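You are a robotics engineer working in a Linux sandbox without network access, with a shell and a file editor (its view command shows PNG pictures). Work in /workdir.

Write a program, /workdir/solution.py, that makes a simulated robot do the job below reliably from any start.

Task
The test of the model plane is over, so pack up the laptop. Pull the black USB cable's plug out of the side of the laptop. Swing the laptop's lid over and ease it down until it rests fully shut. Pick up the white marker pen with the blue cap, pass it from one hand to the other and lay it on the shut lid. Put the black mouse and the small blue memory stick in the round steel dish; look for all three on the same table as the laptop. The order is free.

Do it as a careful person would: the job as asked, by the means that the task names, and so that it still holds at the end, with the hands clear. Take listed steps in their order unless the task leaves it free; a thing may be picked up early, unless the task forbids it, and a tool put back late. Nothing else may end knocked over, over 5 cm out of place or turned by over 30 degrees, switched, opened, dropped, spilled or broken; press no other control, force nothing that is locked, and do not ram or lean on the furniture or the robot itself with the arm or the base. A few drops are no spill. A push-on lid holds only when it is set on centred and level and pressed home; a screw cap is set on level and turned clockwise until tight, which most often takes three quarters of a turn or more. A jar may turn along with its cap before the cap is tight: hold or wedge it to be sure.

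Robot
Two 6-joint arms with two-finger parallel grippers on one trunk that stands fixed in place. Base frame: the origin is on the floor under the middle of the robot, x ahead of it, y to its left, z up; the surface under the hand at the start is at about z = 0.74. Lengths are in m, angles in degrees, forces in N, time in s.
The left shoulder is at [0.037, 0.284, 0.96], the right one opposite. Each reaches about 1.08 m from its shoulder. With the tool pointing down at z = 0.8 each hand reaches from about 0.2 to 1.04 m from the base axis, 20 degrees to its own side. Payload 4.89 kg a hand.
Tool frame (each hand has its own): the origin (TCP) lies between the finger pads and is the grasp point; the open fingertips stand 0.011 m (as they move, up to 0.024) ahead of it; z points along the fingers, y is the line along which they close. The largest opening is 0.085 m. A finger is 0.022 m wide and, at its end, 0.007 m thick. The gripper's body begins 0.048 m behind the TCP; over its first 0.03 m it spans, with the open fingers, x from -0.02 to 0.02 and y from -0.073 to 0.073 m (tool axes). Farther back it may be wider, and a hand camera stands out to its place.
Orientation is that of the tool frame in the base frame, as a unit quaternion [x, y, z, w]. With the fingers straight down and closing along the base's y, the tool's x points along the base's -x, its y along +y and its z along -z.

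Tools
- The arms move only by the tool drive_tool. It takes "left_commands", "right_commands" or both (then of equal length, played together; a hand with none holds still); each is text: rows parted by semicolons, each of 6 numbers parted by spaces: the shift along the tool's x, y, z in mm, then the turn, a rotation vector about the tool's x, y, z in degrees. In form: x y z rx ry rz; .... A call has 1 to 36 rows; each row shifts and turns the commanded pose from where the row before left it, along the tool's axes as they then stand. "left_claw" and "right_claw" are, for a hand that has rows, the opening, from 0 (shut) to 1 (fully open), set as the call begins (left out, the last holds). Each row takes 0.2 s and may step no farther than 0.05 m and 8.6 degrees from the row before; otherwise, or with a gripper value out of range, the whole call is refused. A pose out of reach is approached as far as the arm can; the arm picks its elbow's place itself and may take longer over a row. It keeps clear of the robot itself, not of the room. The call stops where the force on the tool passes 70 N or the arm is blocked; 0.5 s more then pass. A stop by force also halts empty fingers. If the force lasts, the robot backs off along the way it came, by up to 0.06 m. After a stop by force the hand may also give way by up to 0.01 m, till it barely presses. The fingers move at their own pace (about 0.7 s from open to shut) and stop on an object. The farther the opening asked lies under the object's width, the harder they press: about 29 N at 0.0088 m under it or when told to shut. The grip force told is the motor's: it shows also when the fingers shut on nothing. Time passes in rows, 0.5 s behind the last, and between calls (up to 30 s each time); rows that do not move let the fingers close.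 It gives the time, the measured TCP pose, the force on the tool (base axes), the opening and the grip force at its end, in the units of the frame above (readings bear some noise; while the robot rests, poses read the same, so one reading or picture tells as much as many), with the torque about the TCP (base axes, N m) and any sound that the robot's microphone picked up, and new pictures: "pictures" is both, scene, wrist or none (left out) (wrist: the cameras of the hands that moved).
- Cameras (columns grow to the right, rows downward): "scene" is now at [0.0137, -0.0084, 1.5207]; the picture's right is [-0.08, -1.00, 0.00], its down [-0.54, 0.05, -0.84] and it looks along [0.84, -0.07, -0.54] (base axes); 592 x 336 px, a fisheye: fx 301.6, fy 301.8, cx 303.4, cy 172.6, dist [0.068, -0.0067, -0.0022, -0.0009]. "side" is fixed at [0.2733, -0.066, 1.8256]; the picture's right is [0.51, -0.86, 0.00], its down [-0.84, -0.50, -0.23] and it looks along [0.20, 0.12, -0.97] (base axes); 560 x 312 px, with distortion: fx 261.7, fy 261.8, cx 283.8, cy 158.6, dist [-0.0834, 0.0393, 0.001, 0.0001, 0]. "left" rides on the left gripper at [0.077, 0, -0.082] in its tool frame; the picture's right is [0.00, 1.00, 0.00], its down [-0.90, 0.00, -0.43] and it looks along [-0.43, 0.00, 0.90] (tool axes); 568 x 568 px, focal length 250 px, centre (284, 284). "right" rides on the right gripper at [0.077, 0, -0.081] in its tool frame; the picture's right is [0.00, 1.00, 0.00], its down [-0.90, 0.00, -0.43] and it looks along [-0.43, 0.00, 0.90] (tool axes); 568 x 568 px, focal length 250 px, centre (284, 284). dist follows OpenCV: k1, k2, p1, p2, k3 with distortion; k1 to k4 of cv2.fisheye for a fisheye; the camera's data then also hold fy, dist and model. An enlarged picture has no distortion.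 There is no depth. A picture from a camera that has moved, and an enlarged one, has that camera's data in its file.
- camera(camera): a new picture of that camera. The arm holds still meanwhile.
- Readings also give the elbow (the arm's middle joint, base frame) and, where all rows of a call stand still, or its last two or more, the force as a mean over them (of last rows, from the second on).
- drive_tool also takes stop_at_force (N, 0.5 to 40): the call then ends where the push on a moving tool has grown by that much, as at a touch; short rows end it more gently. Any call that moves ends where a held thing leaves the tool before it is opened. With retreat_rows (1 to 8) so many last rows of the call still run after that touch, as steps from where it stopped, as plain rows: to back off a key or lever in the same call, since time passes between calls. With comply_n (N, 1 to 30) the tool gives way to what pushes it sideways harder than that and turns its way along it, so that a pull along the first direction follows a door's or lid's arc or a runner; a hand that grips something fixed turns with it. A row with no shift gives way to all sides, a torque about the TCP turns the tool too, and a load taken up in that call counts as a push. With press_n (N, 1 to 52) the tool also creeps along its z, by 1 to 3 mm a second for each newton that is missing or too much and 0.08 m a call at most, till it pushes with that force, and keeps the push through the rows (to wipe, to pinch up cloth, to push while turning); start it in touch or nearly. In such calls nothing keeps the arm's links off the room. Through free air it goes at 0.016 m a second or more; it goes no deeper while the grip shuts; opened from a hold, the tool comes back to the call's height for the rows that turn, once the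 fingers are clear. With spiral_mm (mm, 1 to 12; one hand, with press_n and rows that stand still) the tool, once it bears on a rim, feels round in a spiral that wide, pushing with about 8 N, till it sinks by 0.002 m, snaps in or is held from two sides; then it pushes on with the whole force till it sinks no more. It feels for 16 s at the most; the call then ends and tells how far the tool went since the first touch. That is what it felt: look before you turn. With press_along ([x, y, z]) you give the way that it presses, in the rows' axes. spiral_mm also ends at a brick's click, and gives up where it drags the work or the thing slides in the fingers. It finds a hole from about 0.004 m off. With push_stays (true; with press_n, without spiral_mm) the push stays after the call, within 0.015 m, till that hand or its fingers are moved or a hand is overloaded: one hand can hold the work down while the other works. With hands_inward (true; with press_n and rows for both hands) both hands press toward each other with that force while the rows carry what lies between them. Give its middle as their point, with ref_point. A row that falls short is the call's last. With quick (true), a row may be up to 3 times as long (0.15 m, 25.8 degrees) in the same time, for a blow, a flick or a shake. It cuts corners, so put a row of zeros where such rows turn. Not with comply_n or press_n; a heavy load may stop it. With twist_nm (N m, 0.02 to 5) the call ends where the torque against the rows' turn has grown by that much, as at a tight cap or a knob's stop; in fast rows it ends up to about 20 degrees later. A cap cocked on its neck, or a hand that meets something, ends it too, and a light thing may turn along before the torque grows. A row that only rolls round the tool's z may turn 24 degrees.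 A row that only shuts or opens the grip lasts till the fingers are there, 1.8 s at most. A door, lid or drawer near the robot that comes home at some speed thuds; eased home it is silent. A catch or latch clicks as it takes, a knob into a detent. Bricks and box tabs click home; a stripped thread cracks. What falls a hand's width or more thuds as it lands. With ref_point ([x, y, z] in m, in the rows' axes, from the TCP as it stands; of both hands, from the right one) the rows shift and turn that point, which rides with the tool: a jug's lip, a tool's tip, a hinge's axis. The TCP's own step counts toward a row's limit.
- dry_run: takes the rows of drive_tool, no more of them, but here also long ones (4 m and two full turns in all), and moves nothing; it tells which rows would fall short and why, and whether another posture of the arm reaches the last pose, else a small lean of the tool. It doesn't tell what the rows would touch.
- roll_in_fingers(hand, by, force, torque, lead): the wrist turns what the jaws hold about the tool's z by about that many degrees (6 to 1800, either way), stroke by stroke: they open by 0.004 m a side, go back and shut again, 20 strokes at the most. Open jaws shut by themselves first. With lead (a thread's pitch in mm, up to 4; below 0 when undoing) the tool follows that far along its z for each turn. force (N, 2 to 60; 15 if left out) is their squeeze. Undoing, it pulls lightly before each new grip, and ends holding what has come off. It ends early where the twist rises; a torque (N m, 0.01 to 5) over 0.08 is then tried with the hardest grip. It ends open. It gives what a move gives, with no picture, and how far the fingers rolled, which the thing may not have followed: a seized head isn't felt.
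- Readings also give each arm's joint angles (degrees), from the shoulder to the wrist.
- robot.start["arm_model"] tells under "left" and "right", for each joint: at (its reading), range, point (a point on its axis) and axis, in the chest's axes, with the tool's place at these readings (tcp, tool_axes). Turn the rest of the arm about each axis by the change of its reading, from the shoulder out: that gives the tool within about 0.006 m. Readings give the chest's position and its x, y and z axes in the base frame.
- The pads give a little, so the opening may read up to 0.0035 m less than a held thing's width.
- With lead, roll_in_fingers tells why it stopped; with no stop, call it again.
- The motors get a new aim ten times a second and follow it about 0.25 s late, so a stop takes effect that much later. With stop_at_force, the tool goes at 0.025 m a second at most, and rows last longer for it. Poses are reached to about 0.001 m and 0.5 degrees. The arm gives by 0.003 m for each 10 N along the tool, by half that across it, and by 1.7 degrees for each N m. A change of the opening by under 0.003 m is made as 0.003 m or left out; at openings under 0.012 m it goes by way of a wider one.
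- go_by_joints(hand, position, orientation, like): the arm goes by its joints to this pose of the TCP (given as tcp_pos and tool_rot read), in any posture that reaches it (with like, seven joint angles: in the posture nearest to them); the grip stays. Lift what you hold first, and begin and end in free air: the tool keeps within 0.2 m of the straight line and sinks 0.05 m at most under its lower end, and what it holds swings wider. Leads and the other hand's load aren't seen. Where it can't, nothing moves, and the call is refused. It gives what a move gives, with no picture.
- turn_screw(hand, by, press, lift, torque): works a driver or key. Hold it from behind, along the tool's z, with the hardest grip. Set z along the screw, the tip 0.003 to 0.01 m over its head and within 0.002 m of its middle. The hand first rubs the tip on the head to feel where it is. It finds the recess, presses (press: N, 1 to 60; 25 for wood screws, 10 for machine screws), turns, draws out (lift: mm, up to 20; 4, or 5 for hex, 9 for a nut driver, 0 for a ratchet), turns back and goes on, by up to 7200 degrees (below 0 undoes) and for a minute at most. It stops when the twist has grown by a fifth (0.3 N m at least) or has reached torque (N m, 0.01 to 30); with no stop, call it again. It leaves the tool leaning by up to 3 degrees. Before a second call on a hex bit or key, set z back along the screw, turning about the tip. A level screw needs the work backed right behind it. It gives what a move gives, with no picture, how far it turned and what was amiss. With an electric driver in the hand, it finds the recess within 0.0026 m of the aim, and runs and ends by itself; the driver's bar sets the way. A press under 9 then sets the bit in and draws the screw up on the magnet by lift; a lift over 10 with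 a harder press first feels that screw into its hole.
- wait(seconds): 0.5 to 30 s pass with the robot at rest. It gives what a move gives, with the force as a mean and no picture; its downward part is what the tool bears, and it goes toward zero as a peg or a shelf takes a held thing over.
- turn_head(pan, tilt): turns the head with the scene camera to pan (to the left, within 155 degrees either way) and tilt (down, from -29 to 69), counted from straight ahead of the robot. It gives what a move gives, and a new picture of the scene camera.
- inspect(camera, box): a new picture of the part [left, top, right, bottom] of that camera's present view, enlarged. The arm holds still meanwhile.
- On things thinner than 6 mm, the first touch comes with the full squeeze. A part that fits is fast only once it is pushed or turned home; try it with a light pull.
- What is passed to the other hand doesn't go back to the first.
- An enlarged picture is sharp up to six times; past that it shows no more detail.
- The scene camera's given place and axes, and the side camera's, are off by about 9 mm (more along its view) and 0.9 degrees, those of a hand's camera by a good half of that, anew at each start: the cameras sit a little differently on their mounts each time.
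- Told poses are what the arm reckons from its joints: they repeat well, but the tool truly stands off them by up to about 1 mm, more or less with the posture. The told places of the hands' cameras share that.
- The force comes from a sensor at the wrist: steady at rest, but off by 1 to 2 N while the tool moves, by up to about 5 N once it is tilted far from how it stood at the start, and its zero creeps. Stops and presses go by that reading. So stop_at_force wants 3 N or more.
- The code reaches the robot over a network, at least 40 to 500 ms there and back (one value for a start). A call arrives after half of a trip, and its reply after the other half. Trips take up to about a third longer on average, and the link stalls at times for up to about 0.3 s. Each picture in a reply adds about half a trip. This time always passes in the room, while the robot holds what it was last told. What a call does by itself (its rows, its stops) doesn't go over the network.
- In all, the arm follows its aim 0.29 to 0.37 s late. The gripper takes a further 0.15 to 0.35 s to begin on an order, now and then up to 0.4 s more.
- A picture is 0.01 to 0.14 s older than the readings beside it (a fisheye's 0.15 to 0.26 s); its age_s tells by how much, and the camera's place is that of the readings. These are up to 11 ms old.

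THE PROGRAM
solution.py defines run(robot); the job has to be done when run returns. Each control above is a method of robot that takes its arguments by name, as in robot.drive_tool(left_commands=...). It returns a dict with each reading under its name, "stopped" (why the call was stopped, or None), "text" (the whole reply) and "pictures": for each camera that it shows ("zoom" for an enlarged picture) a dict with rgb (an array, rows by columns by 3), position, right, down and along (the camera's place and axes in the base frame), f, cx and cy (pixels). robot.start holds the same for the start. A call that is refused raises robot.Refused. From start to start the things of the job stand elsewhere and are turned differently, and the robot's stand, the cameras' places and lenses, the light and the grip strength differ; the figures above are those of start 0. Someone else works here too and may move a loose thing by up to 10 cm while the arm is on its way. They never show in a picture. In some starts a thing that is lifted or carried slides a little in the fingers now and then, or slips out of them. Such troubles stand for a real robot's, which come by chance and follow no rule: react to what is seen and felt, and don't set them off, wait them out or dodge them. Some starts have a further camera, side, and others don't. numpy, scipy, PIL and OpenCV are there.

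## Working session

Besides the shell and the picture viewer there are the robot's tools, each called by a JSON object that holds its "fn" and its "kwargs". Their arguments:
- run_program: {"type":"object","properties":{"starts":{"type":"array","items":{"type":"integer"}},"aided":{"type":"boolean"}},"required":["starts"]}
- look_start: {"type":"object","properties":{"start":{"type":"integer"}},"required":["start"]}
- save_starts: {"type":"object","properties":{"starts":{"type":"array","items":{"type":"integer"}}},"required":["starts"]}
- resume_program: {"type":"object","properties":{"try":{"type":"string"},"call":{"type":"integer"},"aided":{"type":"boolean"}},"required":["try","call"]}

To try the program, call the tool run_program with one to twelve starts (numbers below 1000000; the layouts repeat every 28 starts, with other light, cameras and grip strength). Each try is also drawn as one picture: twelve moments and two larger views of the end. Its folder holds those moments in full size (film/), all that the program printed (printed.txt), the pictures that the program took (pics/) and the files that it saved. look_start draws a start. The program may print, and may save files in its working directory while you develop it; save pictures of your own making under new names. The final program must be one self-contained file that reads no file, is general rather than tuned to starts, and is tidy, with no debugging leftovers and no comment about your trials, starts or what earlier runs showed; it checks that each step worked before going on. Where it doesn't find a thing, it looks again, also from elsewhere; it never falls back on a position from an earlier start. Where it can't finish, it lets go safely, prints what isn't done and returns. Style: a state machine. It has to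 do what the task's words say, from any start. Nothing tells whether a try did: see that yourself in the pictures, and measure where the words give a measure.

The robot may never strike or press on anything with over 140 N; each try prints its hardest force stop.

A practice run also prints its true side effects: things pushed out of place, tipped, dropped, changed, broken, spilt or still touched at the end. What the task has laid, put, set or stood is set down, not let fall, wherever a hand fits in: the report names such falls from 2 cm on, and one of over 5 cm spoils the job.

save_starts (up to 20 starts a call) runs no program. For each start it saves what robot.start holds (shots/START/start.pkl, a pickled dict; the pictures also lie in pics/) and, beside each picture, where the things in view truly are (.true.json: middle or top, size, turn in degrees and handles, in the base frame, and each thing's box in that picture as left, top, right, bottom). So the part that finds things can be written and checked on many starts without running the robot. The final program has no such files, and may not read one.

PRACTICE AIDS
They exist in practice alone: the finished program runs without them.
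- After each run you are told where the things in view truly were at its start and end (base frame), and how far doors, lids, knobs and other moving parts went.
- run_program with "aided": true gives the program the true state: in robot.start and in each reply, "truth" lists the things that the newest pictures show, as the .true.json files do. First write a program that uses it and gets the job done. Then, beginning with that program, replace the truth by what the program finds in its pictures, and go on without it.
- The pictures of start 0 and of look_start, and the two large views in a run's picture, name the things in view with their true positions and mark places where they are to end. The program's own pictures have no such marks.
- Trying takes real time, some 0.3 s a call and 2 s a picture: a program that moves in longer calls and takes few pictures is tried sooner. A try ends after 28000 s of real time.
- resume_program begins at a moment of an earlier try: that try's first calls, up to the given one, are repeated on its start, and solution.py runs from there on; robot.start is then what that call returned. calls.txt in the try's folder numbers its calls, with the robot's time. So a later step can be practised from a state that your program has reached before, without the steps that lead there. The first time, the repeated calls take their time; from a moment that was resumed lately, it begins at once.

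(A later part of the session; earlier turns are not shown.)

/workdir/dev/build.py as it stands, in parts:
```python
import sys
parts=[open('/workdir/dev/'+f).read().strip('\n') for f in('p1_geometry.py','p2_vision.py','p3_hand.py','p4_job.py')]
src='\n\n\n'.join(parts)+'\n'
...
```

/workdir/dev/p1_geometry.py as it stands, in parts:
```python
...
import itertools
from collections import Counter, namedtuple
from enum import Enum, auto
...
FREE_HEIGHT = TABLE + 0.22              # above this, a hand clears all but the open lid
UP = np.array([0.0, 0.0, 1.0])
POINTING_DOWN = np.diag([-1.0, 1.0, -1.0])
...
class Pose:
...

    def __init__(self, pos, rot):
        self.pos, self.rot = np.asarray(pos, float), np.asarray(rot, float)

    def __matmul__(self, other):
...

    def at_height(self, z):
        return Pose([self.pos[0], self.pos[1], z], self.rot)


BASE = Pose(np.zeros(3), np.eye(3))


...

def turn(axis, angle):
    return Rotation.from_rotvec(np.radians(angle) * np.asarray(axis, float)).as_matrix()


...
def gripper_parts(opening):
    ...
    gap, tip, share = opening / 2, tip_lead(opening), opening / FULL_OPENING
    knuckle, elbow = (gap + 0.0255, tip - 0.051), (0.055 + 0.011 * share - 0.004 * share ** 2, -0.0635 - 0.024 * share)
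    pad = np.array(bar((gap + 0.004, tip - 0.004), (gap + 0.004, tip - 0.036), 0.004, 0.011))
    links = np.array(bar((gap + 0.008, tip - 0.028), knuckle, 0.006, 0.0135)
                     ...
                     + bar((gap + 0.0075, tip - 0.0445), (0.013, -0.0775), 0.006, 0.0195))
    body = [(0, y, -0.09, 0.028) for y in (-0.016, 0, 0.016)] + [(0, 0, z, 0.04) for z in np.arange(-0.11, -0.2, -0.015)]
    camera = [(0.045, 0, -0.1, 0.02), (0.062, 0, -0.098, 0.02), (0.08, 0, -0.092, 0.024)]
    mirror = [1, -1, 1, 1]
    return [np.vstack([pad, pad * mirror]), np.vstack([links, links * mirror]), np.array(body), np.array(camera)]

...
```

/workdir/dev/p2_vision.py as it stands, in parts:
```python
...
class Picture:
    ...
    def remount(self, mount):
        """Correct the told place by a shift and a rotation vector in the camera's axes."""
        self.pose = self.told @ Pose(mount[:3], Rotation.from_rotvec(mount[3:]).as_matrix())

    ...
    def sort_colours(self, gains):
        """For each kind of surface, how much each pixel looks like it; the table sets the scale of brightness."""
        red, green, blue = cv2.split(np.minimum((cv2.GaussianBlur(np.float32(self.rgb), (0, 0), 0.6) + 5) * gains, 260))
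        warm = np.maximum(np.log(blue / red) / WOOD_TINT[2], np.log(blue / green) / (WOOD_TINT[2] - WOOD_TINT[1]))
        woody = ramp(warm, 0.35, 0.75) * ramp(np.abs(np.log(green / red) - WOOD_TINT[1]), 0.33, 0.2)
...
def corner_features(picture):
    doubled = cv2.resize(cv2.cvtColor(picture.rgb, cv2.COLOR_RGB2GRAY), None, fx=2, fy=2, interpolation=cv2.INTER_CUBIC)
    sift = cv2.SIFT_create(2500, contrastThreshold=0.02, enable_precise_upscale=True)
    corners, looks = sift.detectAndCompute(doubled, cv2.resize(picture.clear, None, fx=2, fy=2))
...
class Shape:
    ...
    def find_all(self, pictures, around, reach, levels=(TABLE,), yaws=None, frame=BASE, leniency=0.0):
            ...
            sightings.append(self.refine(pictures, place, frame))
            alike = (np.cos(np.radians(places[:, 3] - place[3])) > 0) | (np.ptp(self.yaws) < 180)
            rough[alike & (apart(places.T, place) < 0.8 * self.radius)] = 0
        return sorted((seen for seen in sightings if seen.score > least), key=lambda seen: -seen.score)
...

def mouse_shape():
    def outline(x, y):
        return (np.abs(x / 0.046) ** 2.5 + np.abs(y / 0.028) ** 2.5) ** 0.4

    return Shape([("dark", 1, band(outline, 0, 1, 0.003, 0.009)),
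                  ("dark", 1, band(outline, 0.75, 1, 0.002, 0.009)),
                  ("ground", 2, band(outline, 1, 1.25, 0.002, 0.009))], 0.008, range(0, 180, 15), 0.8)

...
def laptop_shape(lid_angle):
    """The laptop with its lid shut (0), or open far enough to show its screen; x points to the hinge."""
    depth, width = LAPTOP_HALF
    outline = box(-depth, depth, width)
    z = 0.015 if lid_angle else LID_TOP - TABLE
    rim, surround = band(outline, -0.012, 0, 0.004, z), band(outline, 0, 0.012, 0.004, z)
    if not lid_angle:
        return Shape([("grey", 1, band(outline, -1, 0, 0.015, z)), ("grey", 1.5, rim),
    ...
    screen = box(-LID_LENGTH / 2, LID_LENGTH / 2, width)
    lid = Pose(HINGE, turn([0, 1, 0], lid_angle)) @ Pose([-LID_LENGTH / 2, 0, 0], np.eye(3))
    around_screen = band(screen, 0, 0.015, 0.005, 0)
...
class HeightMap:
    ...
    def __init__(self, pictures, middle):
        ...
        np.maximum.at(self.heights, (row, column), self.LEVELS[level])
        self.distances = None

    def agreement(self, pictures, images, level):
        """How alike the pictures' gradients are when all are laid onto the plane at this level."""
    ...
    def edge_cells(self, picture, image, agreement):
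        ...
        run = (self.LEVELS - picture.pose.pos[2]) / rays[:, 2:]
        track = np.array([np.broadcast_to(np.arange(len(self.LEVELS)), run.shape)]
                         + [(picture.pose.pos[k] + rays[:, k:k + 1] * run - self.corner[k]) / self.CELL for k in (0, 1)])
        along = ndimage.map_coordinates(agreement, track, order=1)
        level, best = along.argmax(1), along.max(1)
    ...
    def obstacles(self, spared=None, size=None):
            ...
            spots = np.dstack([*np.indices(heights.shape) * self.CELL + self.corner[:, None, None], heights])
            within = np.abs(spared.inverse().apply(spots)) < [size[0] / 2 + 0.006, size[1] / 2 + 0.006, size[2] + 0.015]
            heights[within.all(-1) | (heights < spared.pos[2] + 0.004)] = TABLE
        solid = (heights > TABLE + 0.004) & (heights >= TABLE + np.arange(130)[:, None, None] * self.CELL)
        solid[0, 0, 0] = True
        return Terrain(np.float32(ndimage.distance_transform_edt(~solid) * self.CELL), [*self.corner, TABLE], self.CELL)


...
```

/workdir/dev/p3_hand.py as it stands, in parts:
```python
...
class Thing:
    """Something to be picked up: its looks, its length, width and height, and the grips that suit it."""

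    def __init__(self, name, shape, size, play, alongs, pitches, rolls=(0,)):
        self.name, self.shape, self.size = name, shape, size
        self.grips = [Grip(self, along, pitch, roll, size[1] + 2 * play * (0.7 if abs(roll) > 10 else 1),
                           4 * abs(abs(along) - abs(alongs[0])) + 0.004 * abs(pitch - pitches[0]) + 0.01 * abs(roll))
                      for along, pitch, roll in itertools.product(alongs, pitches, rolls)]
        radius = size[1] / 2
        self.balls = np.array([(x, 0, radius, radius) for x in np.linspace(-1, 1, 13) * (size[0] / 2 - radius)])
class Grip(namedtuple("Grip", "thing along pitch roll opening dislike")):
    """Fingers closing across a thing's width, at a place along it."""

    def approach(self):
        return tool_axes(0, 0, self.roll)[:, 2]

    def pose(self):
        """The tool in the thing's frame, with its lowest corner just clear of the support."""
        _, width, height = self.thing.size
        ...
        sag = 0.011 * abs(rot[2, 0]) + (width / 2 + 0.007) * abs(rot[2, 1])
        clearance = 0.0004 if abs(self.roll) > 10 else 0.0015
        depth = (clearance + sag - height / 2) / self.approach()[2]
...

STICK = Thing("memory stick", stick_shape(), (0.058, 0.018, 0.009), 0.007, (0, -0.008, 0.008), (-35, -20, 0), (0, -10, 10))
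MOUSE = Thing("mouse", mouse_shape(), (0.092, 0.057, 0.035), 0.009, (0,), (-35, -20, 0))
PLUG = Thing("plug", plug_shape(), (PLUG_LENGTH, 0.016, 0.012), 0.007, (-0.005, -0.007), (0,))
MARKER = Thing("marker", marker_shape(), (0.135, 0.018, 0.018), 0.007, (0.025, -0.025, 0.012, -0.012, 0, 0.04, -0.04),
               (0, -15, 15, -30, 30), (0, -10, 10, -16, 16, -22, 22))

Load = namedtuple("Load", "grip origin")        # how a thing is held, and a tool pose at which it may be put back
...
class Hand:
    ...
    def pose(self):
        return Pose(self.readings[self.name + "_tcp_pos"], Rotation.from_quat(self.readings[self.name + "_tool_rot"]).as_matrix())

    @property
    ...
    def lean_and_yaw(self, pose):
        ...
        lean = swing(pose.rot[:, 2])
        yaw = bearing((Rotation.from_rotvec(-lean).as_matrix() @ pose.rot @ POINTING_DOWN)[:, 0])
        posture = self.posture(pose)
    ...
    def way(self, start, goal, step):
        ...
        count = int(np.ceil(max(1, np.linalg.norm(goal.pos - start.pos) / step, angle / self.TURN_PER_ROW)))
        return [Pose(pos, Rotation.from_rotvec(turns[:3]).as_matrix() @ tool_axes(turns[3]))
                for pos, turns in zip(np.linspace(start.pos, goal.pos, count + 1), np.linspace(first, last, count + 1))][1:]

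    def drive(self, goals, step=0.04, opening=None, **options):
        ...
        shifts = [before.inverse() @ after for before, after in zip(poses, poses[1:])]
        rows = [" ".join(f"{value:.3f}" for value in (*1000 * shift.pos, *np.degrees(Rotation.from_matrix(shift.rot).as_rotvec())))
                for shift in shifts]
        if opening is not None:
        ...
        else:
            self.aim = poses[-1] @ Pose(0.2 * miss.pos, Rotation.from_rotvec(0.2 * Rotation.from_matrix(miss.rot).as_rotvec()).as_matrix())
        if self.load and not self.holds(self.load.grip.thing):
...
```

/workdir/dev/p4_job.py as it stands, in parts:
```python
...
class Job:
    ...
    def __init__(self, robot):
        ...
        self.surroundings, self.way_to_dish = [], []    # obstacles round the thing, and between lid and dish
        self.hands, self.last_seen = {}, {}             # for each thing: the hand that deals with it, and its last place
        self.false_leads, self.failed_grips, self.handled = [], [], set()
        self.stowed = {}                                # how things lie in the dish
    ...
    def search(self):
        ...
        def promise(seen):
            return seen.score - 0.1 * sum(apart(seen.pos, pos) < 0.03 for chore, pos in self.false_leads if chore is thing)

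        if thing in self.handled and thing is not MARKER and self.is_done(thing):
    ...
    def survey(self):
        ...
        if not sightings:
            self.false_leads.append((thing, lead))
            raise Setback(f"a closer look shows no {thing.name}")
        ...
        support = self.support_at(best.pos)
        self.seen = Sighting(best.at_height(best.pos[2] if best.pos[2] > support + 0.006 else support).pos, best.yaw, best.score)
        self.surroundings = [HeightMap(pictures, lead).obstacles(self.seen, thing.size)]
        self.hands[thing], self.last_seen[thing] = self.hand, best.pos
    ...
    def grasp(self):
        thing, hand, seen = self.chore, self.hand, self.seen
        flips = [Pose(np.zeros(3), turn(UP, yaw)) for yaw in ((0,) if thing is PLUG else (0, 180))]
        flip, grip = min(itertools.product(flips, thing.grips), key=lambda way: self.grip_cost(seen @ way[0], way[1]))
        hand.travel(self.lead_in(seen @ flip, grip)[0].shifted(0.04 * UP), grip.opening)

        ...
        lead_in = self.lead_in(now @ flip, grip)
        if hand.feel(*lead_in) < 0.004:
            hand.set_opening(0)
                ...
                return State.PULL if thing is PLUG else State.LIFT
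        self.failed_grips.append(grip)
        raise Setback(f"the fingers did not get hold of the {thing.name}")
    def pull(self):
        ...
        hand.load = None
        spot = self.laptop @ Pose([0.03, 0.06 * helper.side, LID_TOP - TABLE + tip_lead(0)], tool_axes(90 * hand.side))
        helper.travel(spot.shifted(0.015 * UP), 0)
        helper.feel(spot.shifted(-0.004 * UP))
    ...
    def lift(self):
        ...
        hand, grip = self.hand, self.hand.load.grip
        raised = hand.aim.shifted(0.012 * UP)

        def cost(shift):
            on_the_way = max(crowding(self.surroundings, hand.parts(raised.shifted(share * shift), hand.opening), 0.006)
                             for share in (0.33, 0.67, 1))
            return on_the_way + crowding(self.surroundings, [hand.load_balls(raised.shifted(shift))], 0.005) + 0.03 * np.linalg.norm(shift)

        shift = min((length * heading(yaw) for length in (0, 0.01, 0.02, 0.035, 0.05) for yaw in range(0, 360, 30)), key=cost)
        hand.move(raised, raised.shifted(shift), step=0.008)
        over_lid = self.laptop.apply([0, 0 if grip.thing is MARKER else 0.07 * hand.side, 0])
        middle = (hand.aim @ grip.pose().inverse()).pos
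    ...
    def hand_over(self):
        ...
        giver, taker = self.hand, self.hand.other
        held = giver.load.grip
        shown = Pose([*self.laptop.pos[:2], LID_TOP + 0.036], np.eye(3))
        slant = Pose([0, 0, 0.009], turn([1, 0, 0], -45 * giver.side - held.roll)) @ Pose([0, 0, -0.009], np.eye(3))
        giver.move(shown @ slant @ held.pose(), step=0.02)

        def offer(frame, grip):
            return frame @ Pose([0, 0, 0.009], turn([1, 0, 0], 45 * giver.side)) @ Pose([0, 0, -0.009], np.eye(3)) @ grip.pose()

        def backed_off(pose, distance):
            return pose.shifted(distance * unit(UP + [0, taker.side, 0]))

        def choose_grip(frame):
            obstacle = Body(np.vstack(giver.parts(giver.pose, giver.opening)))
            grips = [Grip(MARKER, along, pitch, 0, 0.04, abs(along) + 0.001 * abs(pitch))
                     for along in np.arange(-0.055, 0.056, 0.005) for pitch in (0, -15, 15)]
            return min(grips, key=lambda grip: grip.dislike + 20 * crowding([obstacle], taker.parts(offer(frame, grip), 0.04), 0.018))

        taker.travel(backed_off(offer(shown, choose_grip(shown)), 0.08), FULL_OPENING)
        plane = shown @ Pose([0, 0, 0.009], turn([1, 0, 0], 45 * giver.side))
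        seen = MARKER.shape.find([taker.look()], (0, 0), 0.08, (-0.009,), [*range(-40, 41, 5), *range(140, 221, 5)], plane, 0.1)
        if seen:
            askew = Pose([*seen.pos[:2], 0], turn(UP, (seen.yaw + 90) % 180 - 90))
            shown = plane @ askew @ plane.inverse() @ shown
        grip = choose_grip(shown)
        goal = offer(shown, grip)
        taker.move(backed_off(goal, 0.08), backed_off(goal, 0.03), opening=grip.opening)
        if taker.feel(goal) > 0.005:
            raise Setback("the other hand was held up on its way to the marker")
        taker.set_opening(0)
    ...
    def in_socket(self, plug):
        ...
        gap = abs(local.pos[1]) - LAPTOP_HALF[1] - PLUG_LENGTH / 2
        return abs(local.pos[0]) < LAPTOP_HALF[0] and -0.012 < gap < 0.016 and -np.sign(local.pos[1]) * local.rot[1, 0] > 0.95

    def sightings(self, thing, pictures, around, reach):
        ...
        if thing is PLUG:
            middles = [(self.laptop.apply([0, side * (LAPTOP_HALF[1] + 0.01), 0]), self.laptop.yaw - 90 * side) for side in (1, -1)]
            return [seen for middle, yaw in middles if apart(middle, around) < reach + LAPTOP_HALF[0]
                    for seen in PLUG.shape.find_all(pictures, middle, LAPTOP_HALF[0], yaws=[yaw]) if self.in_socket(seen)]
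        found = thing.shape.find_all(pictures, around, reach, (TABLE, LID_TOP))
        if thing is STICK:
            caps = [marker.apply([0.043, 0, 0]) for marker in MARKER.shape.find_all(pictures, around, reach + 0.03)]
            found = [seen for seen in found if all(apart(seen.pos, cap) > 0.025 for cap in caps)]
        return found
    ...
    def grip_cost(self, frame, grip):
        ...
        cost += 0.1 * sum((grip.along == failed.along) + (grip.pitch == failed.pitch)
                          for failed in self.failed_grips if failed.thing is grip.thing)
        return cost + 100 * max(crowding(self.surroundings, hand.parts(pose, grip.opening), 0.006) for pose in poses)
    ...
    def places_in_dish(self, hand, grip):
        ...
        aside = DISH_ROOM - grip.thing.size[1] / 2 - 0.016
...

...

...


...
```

```bash
cd /workdir/dev; python3 - <<'E'
import re
def sub(f,a,b,n=1):
    s=open(f).read(); assert s.count(a)==n,(f,a,s.count(a)); open(f,'w').write(s.replace(a,b))
f='p1_geometry.py'
sub(f,'''    knuckle, elbow = (gap + 0.0255, tip - 0.051), (0.055 + 0.011 * share - 0.004 * share ** 2, -0.0635 - 0.024 * share)
''','''    knuckle = gap + 0.0255, tip - 0.051
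    elbow = 0.055 + 0.011 * share - 0.004 * share ** 2, -0.0635 - 0.024 * share
''')
sub(f,'''    body = [(0, y, -0.09, 0.028) for y in (-0.016, 0, 0.016)] + [(0, 0, z, 0.04) for z in np.arange(-0.11, -0.2, -0.015)]
''','''    body = [(0, y, -0.09, 0.028) for y in (-0.016, 0, 0.016)]
    body += [(0, 0, z, 0.04) for z in np.arange(-0.11, -0.2, -0.015)]
''')
sub(f,'''    def at_height(self, z):
        return Pose([self.pos[0], self.pos[1], z], self.rot)
''','''    def at_height(self, z):
        return Pose([self.pos[0], self.pos[1], z], self.rot)

    def rotation_vector(self):
        return Rotation.from_matrix(self.rot).as_rotvec()
''')
sub(f,'''    def __init__(self, pos, rot):
        self.pos, self.rot = np.asarray(pos, float), np.asarray(rot, float)
''','''    def __init__(self, pos=(0, 0, 0), rot=np.eye(3)):
        self.pos, self.rot = np.asarray(pos, float), np.asarray(rot, float)
''')
sub(f,'BASE = Pose(np.zeros(3), np.eye(3))','BASE = Pose()')
sub(f,'''def turn(axis, angle):
    return Rotation.from_rotvec(np.radians(angle) * np.asarray(axis, float)).as_matrix()
''','''def rotation(vector):
    return Rotation.from_rotvec(vector).as_matrix()


def turn(axis, angle):
    return rotation(np.radians(angle) * np.asarray(axis, float))
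''')
f='p2_vision.py'
sub(f,'Rotation.from_rotvec(mount[3:]).as_matrix()','rotation(mount[3:])')
sub(f,'''        red, green, blue = cv2.split(np.minimum((cv2.GaussianBlur(np.float32(self.rgb), (0, 0), 0.6) + 5) * gains, 260))
''','''        smooth = cv2.GaussianBlur(np.float32(self.rgb), (0, 0), 0.6)
        red, green, blue = cv2.split(np.minimum((smooth + 5) * gains, 260))
''')
sub(f,'''    doubled = cv2.resize(cv2.cvtColor(picture.rgb, cv2.COLOR_RGB2GRAY), None, fx=2, fy=2, interpolation=cv2.INTER_CUBIC)
''','''    grey = cv2.cvtColor(picture.rgb, cv2.COLOR_RGB2GRAY)
    doubled = cv2.resize(grey, None, fx=2, fy=2, interpolation=cv2.INTER_CUBIC)
''')
sub(f,'''def mouse_shape():
    def outline(x, y):
        return (np.abs(x / 0.046) ** 2.5 + np.abs(y / 0.028) ** 2.5) ** 0.4
''','''def mouse_shape():
    """x points to the buttons, toward which it narrows."""
    def outline(x, y):
        return (np.abs(x / 0.047) ** 2.5 + np.abs(y / (0.0285 - 0.05 * x)) ** 2.5) ** 0.4
''')
sub(f,'0.008, range(0, 180, 15), 0.8)','0.008, range(0, 360, 15), 0.8)')
sub(f,'''            alike = (np.cos(np.radians(places[:, 3] - place[3])) > 0) | (np.ptp(self.yaws) < 180)
''','''            alike = np.cos(np.radians(places[:, 3] - place[3])) > 0
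''')
sub(f,'Pose([-LID_LENGTH / 2, 0, 0], np.eye(3))','Pose([-LID_LENGTH / 2, 0, 0])')
sub(f,'''        self.distances = None

''','''
''')
sub(f,'''        track = np.array([np.broadcast_to(np.arange(len(self.LEVELS)), run.shape)]
                         + [(picture.pose.pos[k] + rays[:, k:k + 1] * run - self.corner[k]) / self.CELL for k in (0, 1)])
''','''        rows, columns = [(picture.pose.pos[k] + rays[:, k:k + 1] * run - self.corner[k]) / self.CELL for k in (0, 1)]
        track = np.array([np.broadcast_to(np.arange(len(self.LEVELS)), run.shape), rows, columns])
''')
sub(f,'''            within = np.abs(spared.inverse().apply(spots)) < [size[0] / 2 + 0.006, size[1] / 2 + 0.006, size[2] + 0.015]
            heights[within.all(-1) | (heights < spared.pos[2] + 0.004)] = TABLE
''','''            extent = [size[0] / 2 + 0.006, size[1] / 2 + 0.006, size[2] + 0.015]
            within = (np.abs(spared.inverse().apply(spots)) < extent).all(-1)
            heights[within | (heights < spared.pos[2] + 0.004)] = TABLE
''')
sub(f,'''        return Terrain(np.float32(ndimage.distance_transform_edt(~solid) * self.CELL), [*self.corner, TABLE], self.CELL)
''','''        distances = np.float32(ndimage.distance_transform_edt(~solid) * self.CELL)
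        return Terrain(distances, [*self.corner, TABLE], self.CELL)
''')
f='p3_hand.py'
sub(f,'''        self.grips = [Grip(self, along, pitch, roll, size[1] + 2 * play * (0.7 if abs(roll) > 10 else 1),
                           4 * abs(abs(along) - abs(alongs[0])) + 0.004 * abs(pitch - pitches[0]) + 0.01 * abs(roll))
                      for along, pitch, roll in itertools.product(alongs, pitches, rolls)]
''','''        self.grips = []
        for along, pitch, roll in itertools.product(alongs, pitches, rolls):
            opening = size[1] + 2 * play * (0.7 if abs(roll) > STEEP_ROLL else 1)
            dislike = 4 * abs(abs(along) - abs(alongs[0])) + 0.004 * abs(pitch - pitches[0]) + 0.01 * abs(roll)
            self.grips.append(Grip(self, along, pitch, roll, opening, dislike))
''')
sub(f,'''"""Something to be picked up: its looks, its length, width and height, and the grips that suit it."""''','''"""Something to be picked up: its looks, its length, width and height, and the grips for it, the best first."""''')
sub(f,'''    """Fingers closing across a thing's width, at a place along it."""

''','''    """Fingers closing across a thing's width, at a place along it."""

    def seen_from(self, flip):
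        """The grip at the same place on the thing, for a frame that is turned by a half turn or not at all."""
        return self._replace(along=self.along * flip.rot[0, 0])

''')
sub(f,'''        """The tool in the thing's frame, with its lowest corner just clear of the support."""''','''        """The tool in the thing's frame: just clear of the support or, if steeply rolled, with one finger on it."""''')
sub(f,"clearance = 0.0004 if abs(self.roll) > 10 else 0.0015","clearance = -0.0015 if abs(self.roll) > STEEP_ROLL else 0.0015")
sub(f,'''STICK = Thing("memory stick", stick_shape(), (0.058, 0.018, 0.009), 0.007, (0, -0.008, 0.008), (-35, -20, 0), (0, -10, 10))
MOUSE = Thing("mouse", mouse_shape(), (0.092, 0.057, 0.035), 0.009, (0,), (-35, -20, 0))
PLUG = Thing("plug", plug_shape(), (PLUG_LENGTH, 0.016, 0.012), 0.007, (-0.005, -0.007), (0,))
MARKER = Thing("marker", marker_shape(), (0.135, 0.018, 0.018), 0.007, (0.025, -0.025, 0.012, -0.012, 0, 0.04, -0.04),
               (0, -15, 15, -30, 30), (0, -10, 10, -16, 16, -22, 22))
''','''STICK = Thing("memory stick", stick_shape(), size=(0.058, 0.018, 0.009), play=0.007,
              alongs=(0, -0.008, 0.008), pitches=(-35, -20, 0), rolls=(0, -10, 10))
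MOUSE = Thing("mouse", mouse_shape(), size=(0.094, 0.057, 0.035), play=0.009,
              alongs=(-0.007,), pitches=(-35, -20, 0))
PLUG = Thing("plug", plug_shape(), size=(PLUG_LENGTH, 0.016, 0.012), play=0.007,
             alongs=(-0.005, -0.007), pitches=(0,))
MARKER = Thing("marker", marker_shape(), size=(0.135, 0.018, 0.018), play=0.007,
               alongs=(0.025, -0.025, 0.012, -0.012, 0, 0.04, -0.04), pitches=(0, -15, 15, -30, 30),
               rolls=(0, -10, 10, -16, 16, -22, 22))
''')
sub(f,'''        return Pose(self.readings[self.name + "_tcp_pos"], Rotation.from_quat(self.readings[self.name + "_tool_rot"]).as_matrix())
''','''        rot = Rotation.from_quat(self.readings[self.name + "_tool_rot"]).as_matrix()
        return Pose(self.readings[self.name + "_tcp_pos"], rot)
''')
sub(f,'Rotation.from_rotvec(-lean).as_matrix()','rotation(-lean)')
sub(f,'''        return [Pose(pos, Rotation.from_rotvec(turns[:3]).as_matrix() @ tool_axes(turns[3]))
                for pos, turns in zip(np.linspace(start.pos, goal.pos, count + 1), np.linspace(first, last, count + 1))][1:]
''','''        between = zip(np.linspace(start.pos, goal.pos, count + 1), np.linspace(first, last, count + 1))
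        return [Pose(pos, rotation(turns[:3]) @ tool_axes(turns[3])) for pos, turns in between][1:]
''')
sub(f,'''        rows = [" ".join(f"{value:.3f}" for value in (*1000 * shift.pos, *np.degrees(Rotation.from_matrix(shift.rot).as_rotvec())))
''','''        rows = [" ".join(f"{value:.3f}" for value in (*1000 * shift.pos, *np.degrees(shift.rotation_vector())))
''')
sub(f,'Pose(0.2 * miss.pos, Rotation.from_rotvec(0.2 * Rotation.from_matrix(miss.rot).as_rotvec()).as_matrix())','Pose(0.2 * miss.pos, rotation(0.2 * miss.rotation_vector()))')
sub('p1_geometry.py','''UP = np.array''','''STEEP_ROLL = 10                         # rolled farther, the upper finger barely gets round a thin thing
UP = np.array''')
f='p4_job.py'
sub(f,'''        flips = [Pose(np.zeros(3), turn(UP, yaw)) for yaw in ((0,) if thing is PLUG else (0, 180))]
        flip, grip = min(itertools.product(flips, thing.grips), key=lambda way: self.grip_cost(seen @ way[0], way[1]))
''','''        flips = [Pose(rot=turn(UP, yaw)) for yaw in ((0,) if thing is PLUG else (0, 180))]
        ways = [(flip, grip.seen_from(flip)) for flip in flips for grip in thing.grips]
        flip, grip = min(ways, key=lambda way: self.grip_cost(seen @ way[0], way[1]))
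''')
sub(f,"if hand.feel(*lead_in) < 0.004:","if hand.feel(*lead_in) < 0.005:")
sub(f,'''        raised = hand.aim.shifted(0.012 * UP)

        def cost(shift):
            on_the_way = max(crowding(self.surroundings, hand.parts(raised.shifted(share * shift), hand.opening), 0.006)
                             for share in (0.33, 0.67, 1))
            return on_the_way + crowding(self.surroundings, [hand.load_balls(raised.shifted(shift))], 0.005) + 0.03 * np.linalg.norm(shift)

        shift = min((length * heading(yaw) for length in (0, 0.01, 0.02, 0.035, 0.05) for yaw in range(0, 360, 30)), key=cost)
        hand.move(raised, raised.shifted(shift), step=0.008)
''','''        raised, width = hand.aim.shifted(0.012 * UP), hand.opening

        def cost(shift):
            poses = [raised.shifted(share * shift) for share in (0.33, 0.67, 1)]
            return (max(crowding(self.surroundings, hand.parts(pose, width), 0.006) for pose in poses)
                    + crowding(self.surroundings, [hand.load_balls(poses[-1])], 0.005) + 0.03 * np.linalg.norm(shift))

        shifts = [length * heading(yaw) for length in (0, 0.01, 0.02, 0.035, 0.05) for yaw in range(0, 360, 30)]
        hand.move(raised, raised.shifted(min(shifts, key=cost)), step=0.008)
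        if hand.opening < width - 0.002:
            raise Setback(f"the {grip.thing.name} is sliding out of the fingers")
''')
sub(f,'''        origin = hand.load.origin
        try:
            self.carry(hand, origin, DISH_RIM, self.surroundings + self.way_to_dish)
        finally:
            self.last_seen[hand.load.grip.thing] = hand.pose.pos
            hand.feel(hand.aim.at_height(TABLE))
            hand.let_go()
''','''        """Set the load down where it came from or, if that way is barred, where the hand is."""
        try:
            if apart(hand.pose.pos, hand.load.origin.pos) > 0.01:
                self.carry(hand, hand.load.origin, DISH_RIM, self.surroundings + self.way_to_dish)
        finally:
            self.last_seen[hand.load.grip.thing] = hand.pose.pos
            if hand.holds(hand.load.grip.thing):
                hand.feel(hand.aim.at_height(TABLE))
            hand.let_go()
''')
sub(f,'''        self.seen = Sighting(best.at_height(best.pos[2] if best.pos[2] > support + 0.006 else support).pos, best.yaw, best.score)
''','''        height = best.pos[2] if best.pos[2] > support + 0.006 else support
        self.seen = Sighting([*best.pos[:2], height], best.yaw, best.score)
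''')
sub(f,'''            return seen.score - 0.1 * sum(apart(seen.pos, pos) < 0.03 for chore, pos in self.false_leads if chore is thing)
''','''            return seen.score - 0.1 * sum(apart(seen.pos, pos) < 0.03 for pos in self.false_leads[thing])
''')
sub(f,"self.false_leads.append((thing, lead))","self.false_leads[thing].append(lead)")
sub(f,"self.false_leads, self.failed_grips, self.handled = [], [], set()","self.false_leads, self.failed_grips, self.handled = defaultdict(list), defaultdict(list), set()")
sub(f,"self.failed_grips.append(grip)","self.failed_grips[thing].append(grip)")
sub(f,"for failed in self.failed_grips if failed.thing is grip.thing)","for failed in self.failed_grips[grip.thing])")
sub('p1_geometry.py','from collections import Counter, namedtuple','from collections import Counter, defaultdict, namedtuple')
sub(f,'''        spot = self.laptop @ Pose([0.03, 0.06 * helper.side, LID_TOP - TABLE + tip_lead(0)], tool_axes(90 * hand.side))
''','''        spot = self.laptop.at_height(LID_TOP) @ Pose([0.03, 0.06 * helper.side, tip_lead(0)], tool_axes(90 * hand.side))
''')
sub(f,'''        held = giver.load.grip
        shown = Pose([*self.laptop.pos[:2], LID_TOP + 0.036], np.eye(3))
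        slant = Pose([0, 0, 0.009], turn([1, 0, 0], -45 * giver.side - held.roll)) @ Pose([0, 0, -0.009], np.eye(3))
        giver.move(shown @ slant @ held.pose(), step=0.02)

        def offer(frame, grip):
            return frame @ Pose([0, 0, 0.009], turn([1, 0, 0], 45 * giver.side)) @ Pose([0, 0, -0.009], np.eye(3)) @ grip.pose()

        def backed_off(pose, distance):
            return pose.shifted(distance * unit(UP + [0, taker.side, 0]))

        def choose_grip(frame):
            obstacle = Body(np.vstack(giver.parts(giver.pose, giver.opening)))
            grips = [Grip(MARKER, along, pitch, 0, 0.04, abs(along) + 0.001 * abs(pitch))
                     for along in np.arange(-0.055, 0.056, 0.005) for pitch in (0, -15, 15)]
            return min(grips, key=lambda grip: grip.dislike + 20 * crowding([obstacle], taker.parts(offer(frame, grip), 0.04), 0.018))

        taker.travel(backed_off(offer(shown, choose_grip(shown)), 0.08), FULL_OPENING)
        plane = shown @ Pose([0, 0, 0.009], turn([1, 0, 0], 45 * giver.side))
        seen = MARKER.shape.find([taker.look()], (0, 0), 0.08, (-0.009,), [*range(-40, 41, 5), *range(140, 221, 5)], plane, 0.1)
        if seen:
            askew = Pose([*seen.pos[:2], 0], turn(UP, (seen.yaw + 90) % 180 - 90))
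            shown = plane @ askew @ plane.inverse() @ shown
        grip = choose_grip(shown)
        goal = offer(shown, grip)
        taker.move(backed_off(goal, 0.08), backed_off(goal, 0.03), opening=grip.opening)
        if taker.feel(goal) > 0.005:
''','''        held, radius = giver.load.grip, MARKER.size[1] / 2
        grips = [Grip(MARKER, along, pitch, 0, 0.04, abs(along) + 0.001 * abs(pitch))
                 for along in np.arange(-0.055, 0.056, 0.005) for pitch in (0, -15, 15)]

        def facing(hand, roll=0):
            """The marker's frame, rolled about its axis so that its top faces this hand."""
            axis = Pose([*self.laptop.pos[:2], LID_TOP + 0.045], turn([1, 0, 0], -45 * hand.side - roll))
            return axis @ Pose(-radius * UP)

        def best_grip(frame):
            giver_body = [Body(np.vstack(giver.parts(giver.pose, giver.opening)))]
            return min(grips, key=lambda grip: grip.dislike + 20 * crowding(
                giver_body, taker.parts(frame @ grip.pose(), grip.opening), 0.018))

        giver.move(facing(giver, held.roll) @ held.pose(), step=0.02)
        frame = facing(taker)
        back = frame.rot[:, 2]
        taker.travel((frame @ best_grip(frame).pose()).shifted(0.08 * back), FULL_OPENING)
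        yaws = [*range(-40, 41, 5), *range(140, 221, 5)]
        seen = MARKER.shape.find([taker.look()], (0, 0), 0.08, (0,), yaws, frame, leniency=0.1)
        if seen:
            frame = frame @ Pose(seen.pos, turn(UP, (seen.yaw + 90) % 180 - 90))
        grip = best_grip(frame)
        goal = frame @ grip.pose()
        taker.move(goal.shifted(0.08 * back), goal.shifted(0.03 * back), opening=grip.opening)
        if taker.feel(goal) > 0.005:
''')
sub(f,'''        return abs(local.pos[0]) < LAPTOP_HALF[0] and -0.012 < gap < 0.016 and -np.sign(local.pos[1]) * local.rot[1, 0] > 0.95
''','''        pointing_in = -np.sign(local.pos[1]) * local.rot[1, 0] > 0.95
        return pointing_in and abs(local.pos[0]) < LAPTOP_HALF[0] and -0.012 < gap < 0.016
''')
sub(f,'''            middles = [(self.laptop.apply([0, side * (LAPTOP_HALF[1] + 0.01), 0]), self.laptop.yaw - 90 * side) for side in (1, -1)]
            return [seen for middle, yaw in middles if apart(middle, around) < reach + LAPTOP_HALF[0]
                    for seen in PLUG.shape.find_all(pictures, middle, LAPTOP_HALF[0], yaws=[yaw]) if self.in_socket(seen)]
''','''            depth, width = LAPTOP_HALF
            sides = [(self.laptop.apply([0, side * (width + 0.01), 0]), self.laptop.yaw - 90 * side) for side in (1, -1)]
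            return [seen for middle, yaw in sides if apart(middle, around) < reach + depth
                    for seen in PLUG.shape.find_all(pictures, middle, depth, yaws=[yaw]) if self.in_socket(seen)]
''')
sub(f,'''            caps = [marker.apply([0.043, 0, 0]) for marker in MARKER.shape.find_all(pictures, around, reach + 0.03)]
''','''            caps = [pen.apply([0.043, 0, 0]) for pen in MARKER.shape.find_all(pictures, around, reach + 0.03)]
''')
sub(f,'''        return [Pose([*self.dish.pos[:2], DISH_FLOOR], turn(UP, inward + change)) @ Pose([0.005, side * aside, 0], np.eye(3)) @ grip.pose()
                for change in (0, 20, -20, 40, -40) for side in (1, -1)]
''','''        floors = [Pose([*self.dish.pos[:2], DISH_FLOOR], turn(UP, inward + change)) for change in (0, 20, -20, 40, -40)]
        return [floor @ Pose([0.005, side * aside, 0]) @ grip.pose() for floor in floors for side in (1, -1)]
''')
sub(f,'''        others = [Body(placed(thing.balls, self.dish @ pose)) for thing, pose in self.stowed.items() if thing is not hand.load.grip.thing]
        return min(self.places_in_dish(hand, hand.load.grip), key=lambda goal: round(
            10 * hand.overreach(goal) + crowding(others, [hand.load_balls(goal), hand.parts(goal, hand.opening)[0]], 0), 2))
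''','''        grip = hand.load.grip
        others = [Body(placed(thing.balls, self.dish @ pose))
                  for thing, pose in self.stowed.items() if thing is not grip.thing]

        def cost(goal):
            load_and_pads = [hand.load_balls(goal), hand.parts(goal, hand.opening)[0]]
            return round(10 * hand.overreach(goal) + crowding(others, load_and_pads, 0), 2)

        return min(self.places_in_dish(hand, grip), key=cost)
''')
E
python3 build.py dev; awk 'length>120{print FILENAME":"FNR": "length}' p?_*.py; python3 -c "import sol"; grep -n "np.eye" p?_*.py
```

```text
p4_job.py:40: 121
p4_job.py:341: 121
p1_geometry.py:48:    def __init__(self, pos=(0, 0, 0), rot=np.eye(3)):
```

```bash
cd /workdir/dev; sed -n '40p;341p' p4_job.py; python3 - <<'E'
def sub(f,a,b,n=1):
    s=open(f).read(); assert s.count(a)==n,(f,a,s.count(a)); open(f,'w').write(s.replace(a,b))
f='p4_job.py'
sub(f,"# for each thing: the hand that deals with it, and its last place","# for each thing: the hand that has it, and its last place")
sub(f,'''            sides = [(self.laptop.apply([0, side * (width + 0.01), 0]), self.laptop.yaw - 90 * side) for side in (1, -1)]
''','''            sides = [(self.laptop.apply([0, side * (width + 0.01), 0]), self.laptop.yaw - 90 * side)
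                     for side in (1, -1)]
''')
E
python3 build.py dev; awk 'length>120{print FILENAME":"FNR": "length}' p?_*.py
```

```text
        self.hands, self.last_seen = {}, {}             # for each thing: the hand that deals with it, and its last place
            sides = [(self.laptop.apply([0, side * (width + 0.01), 0]), self.laptop.yaw - 90 * side) for side in (1, -1)]
```

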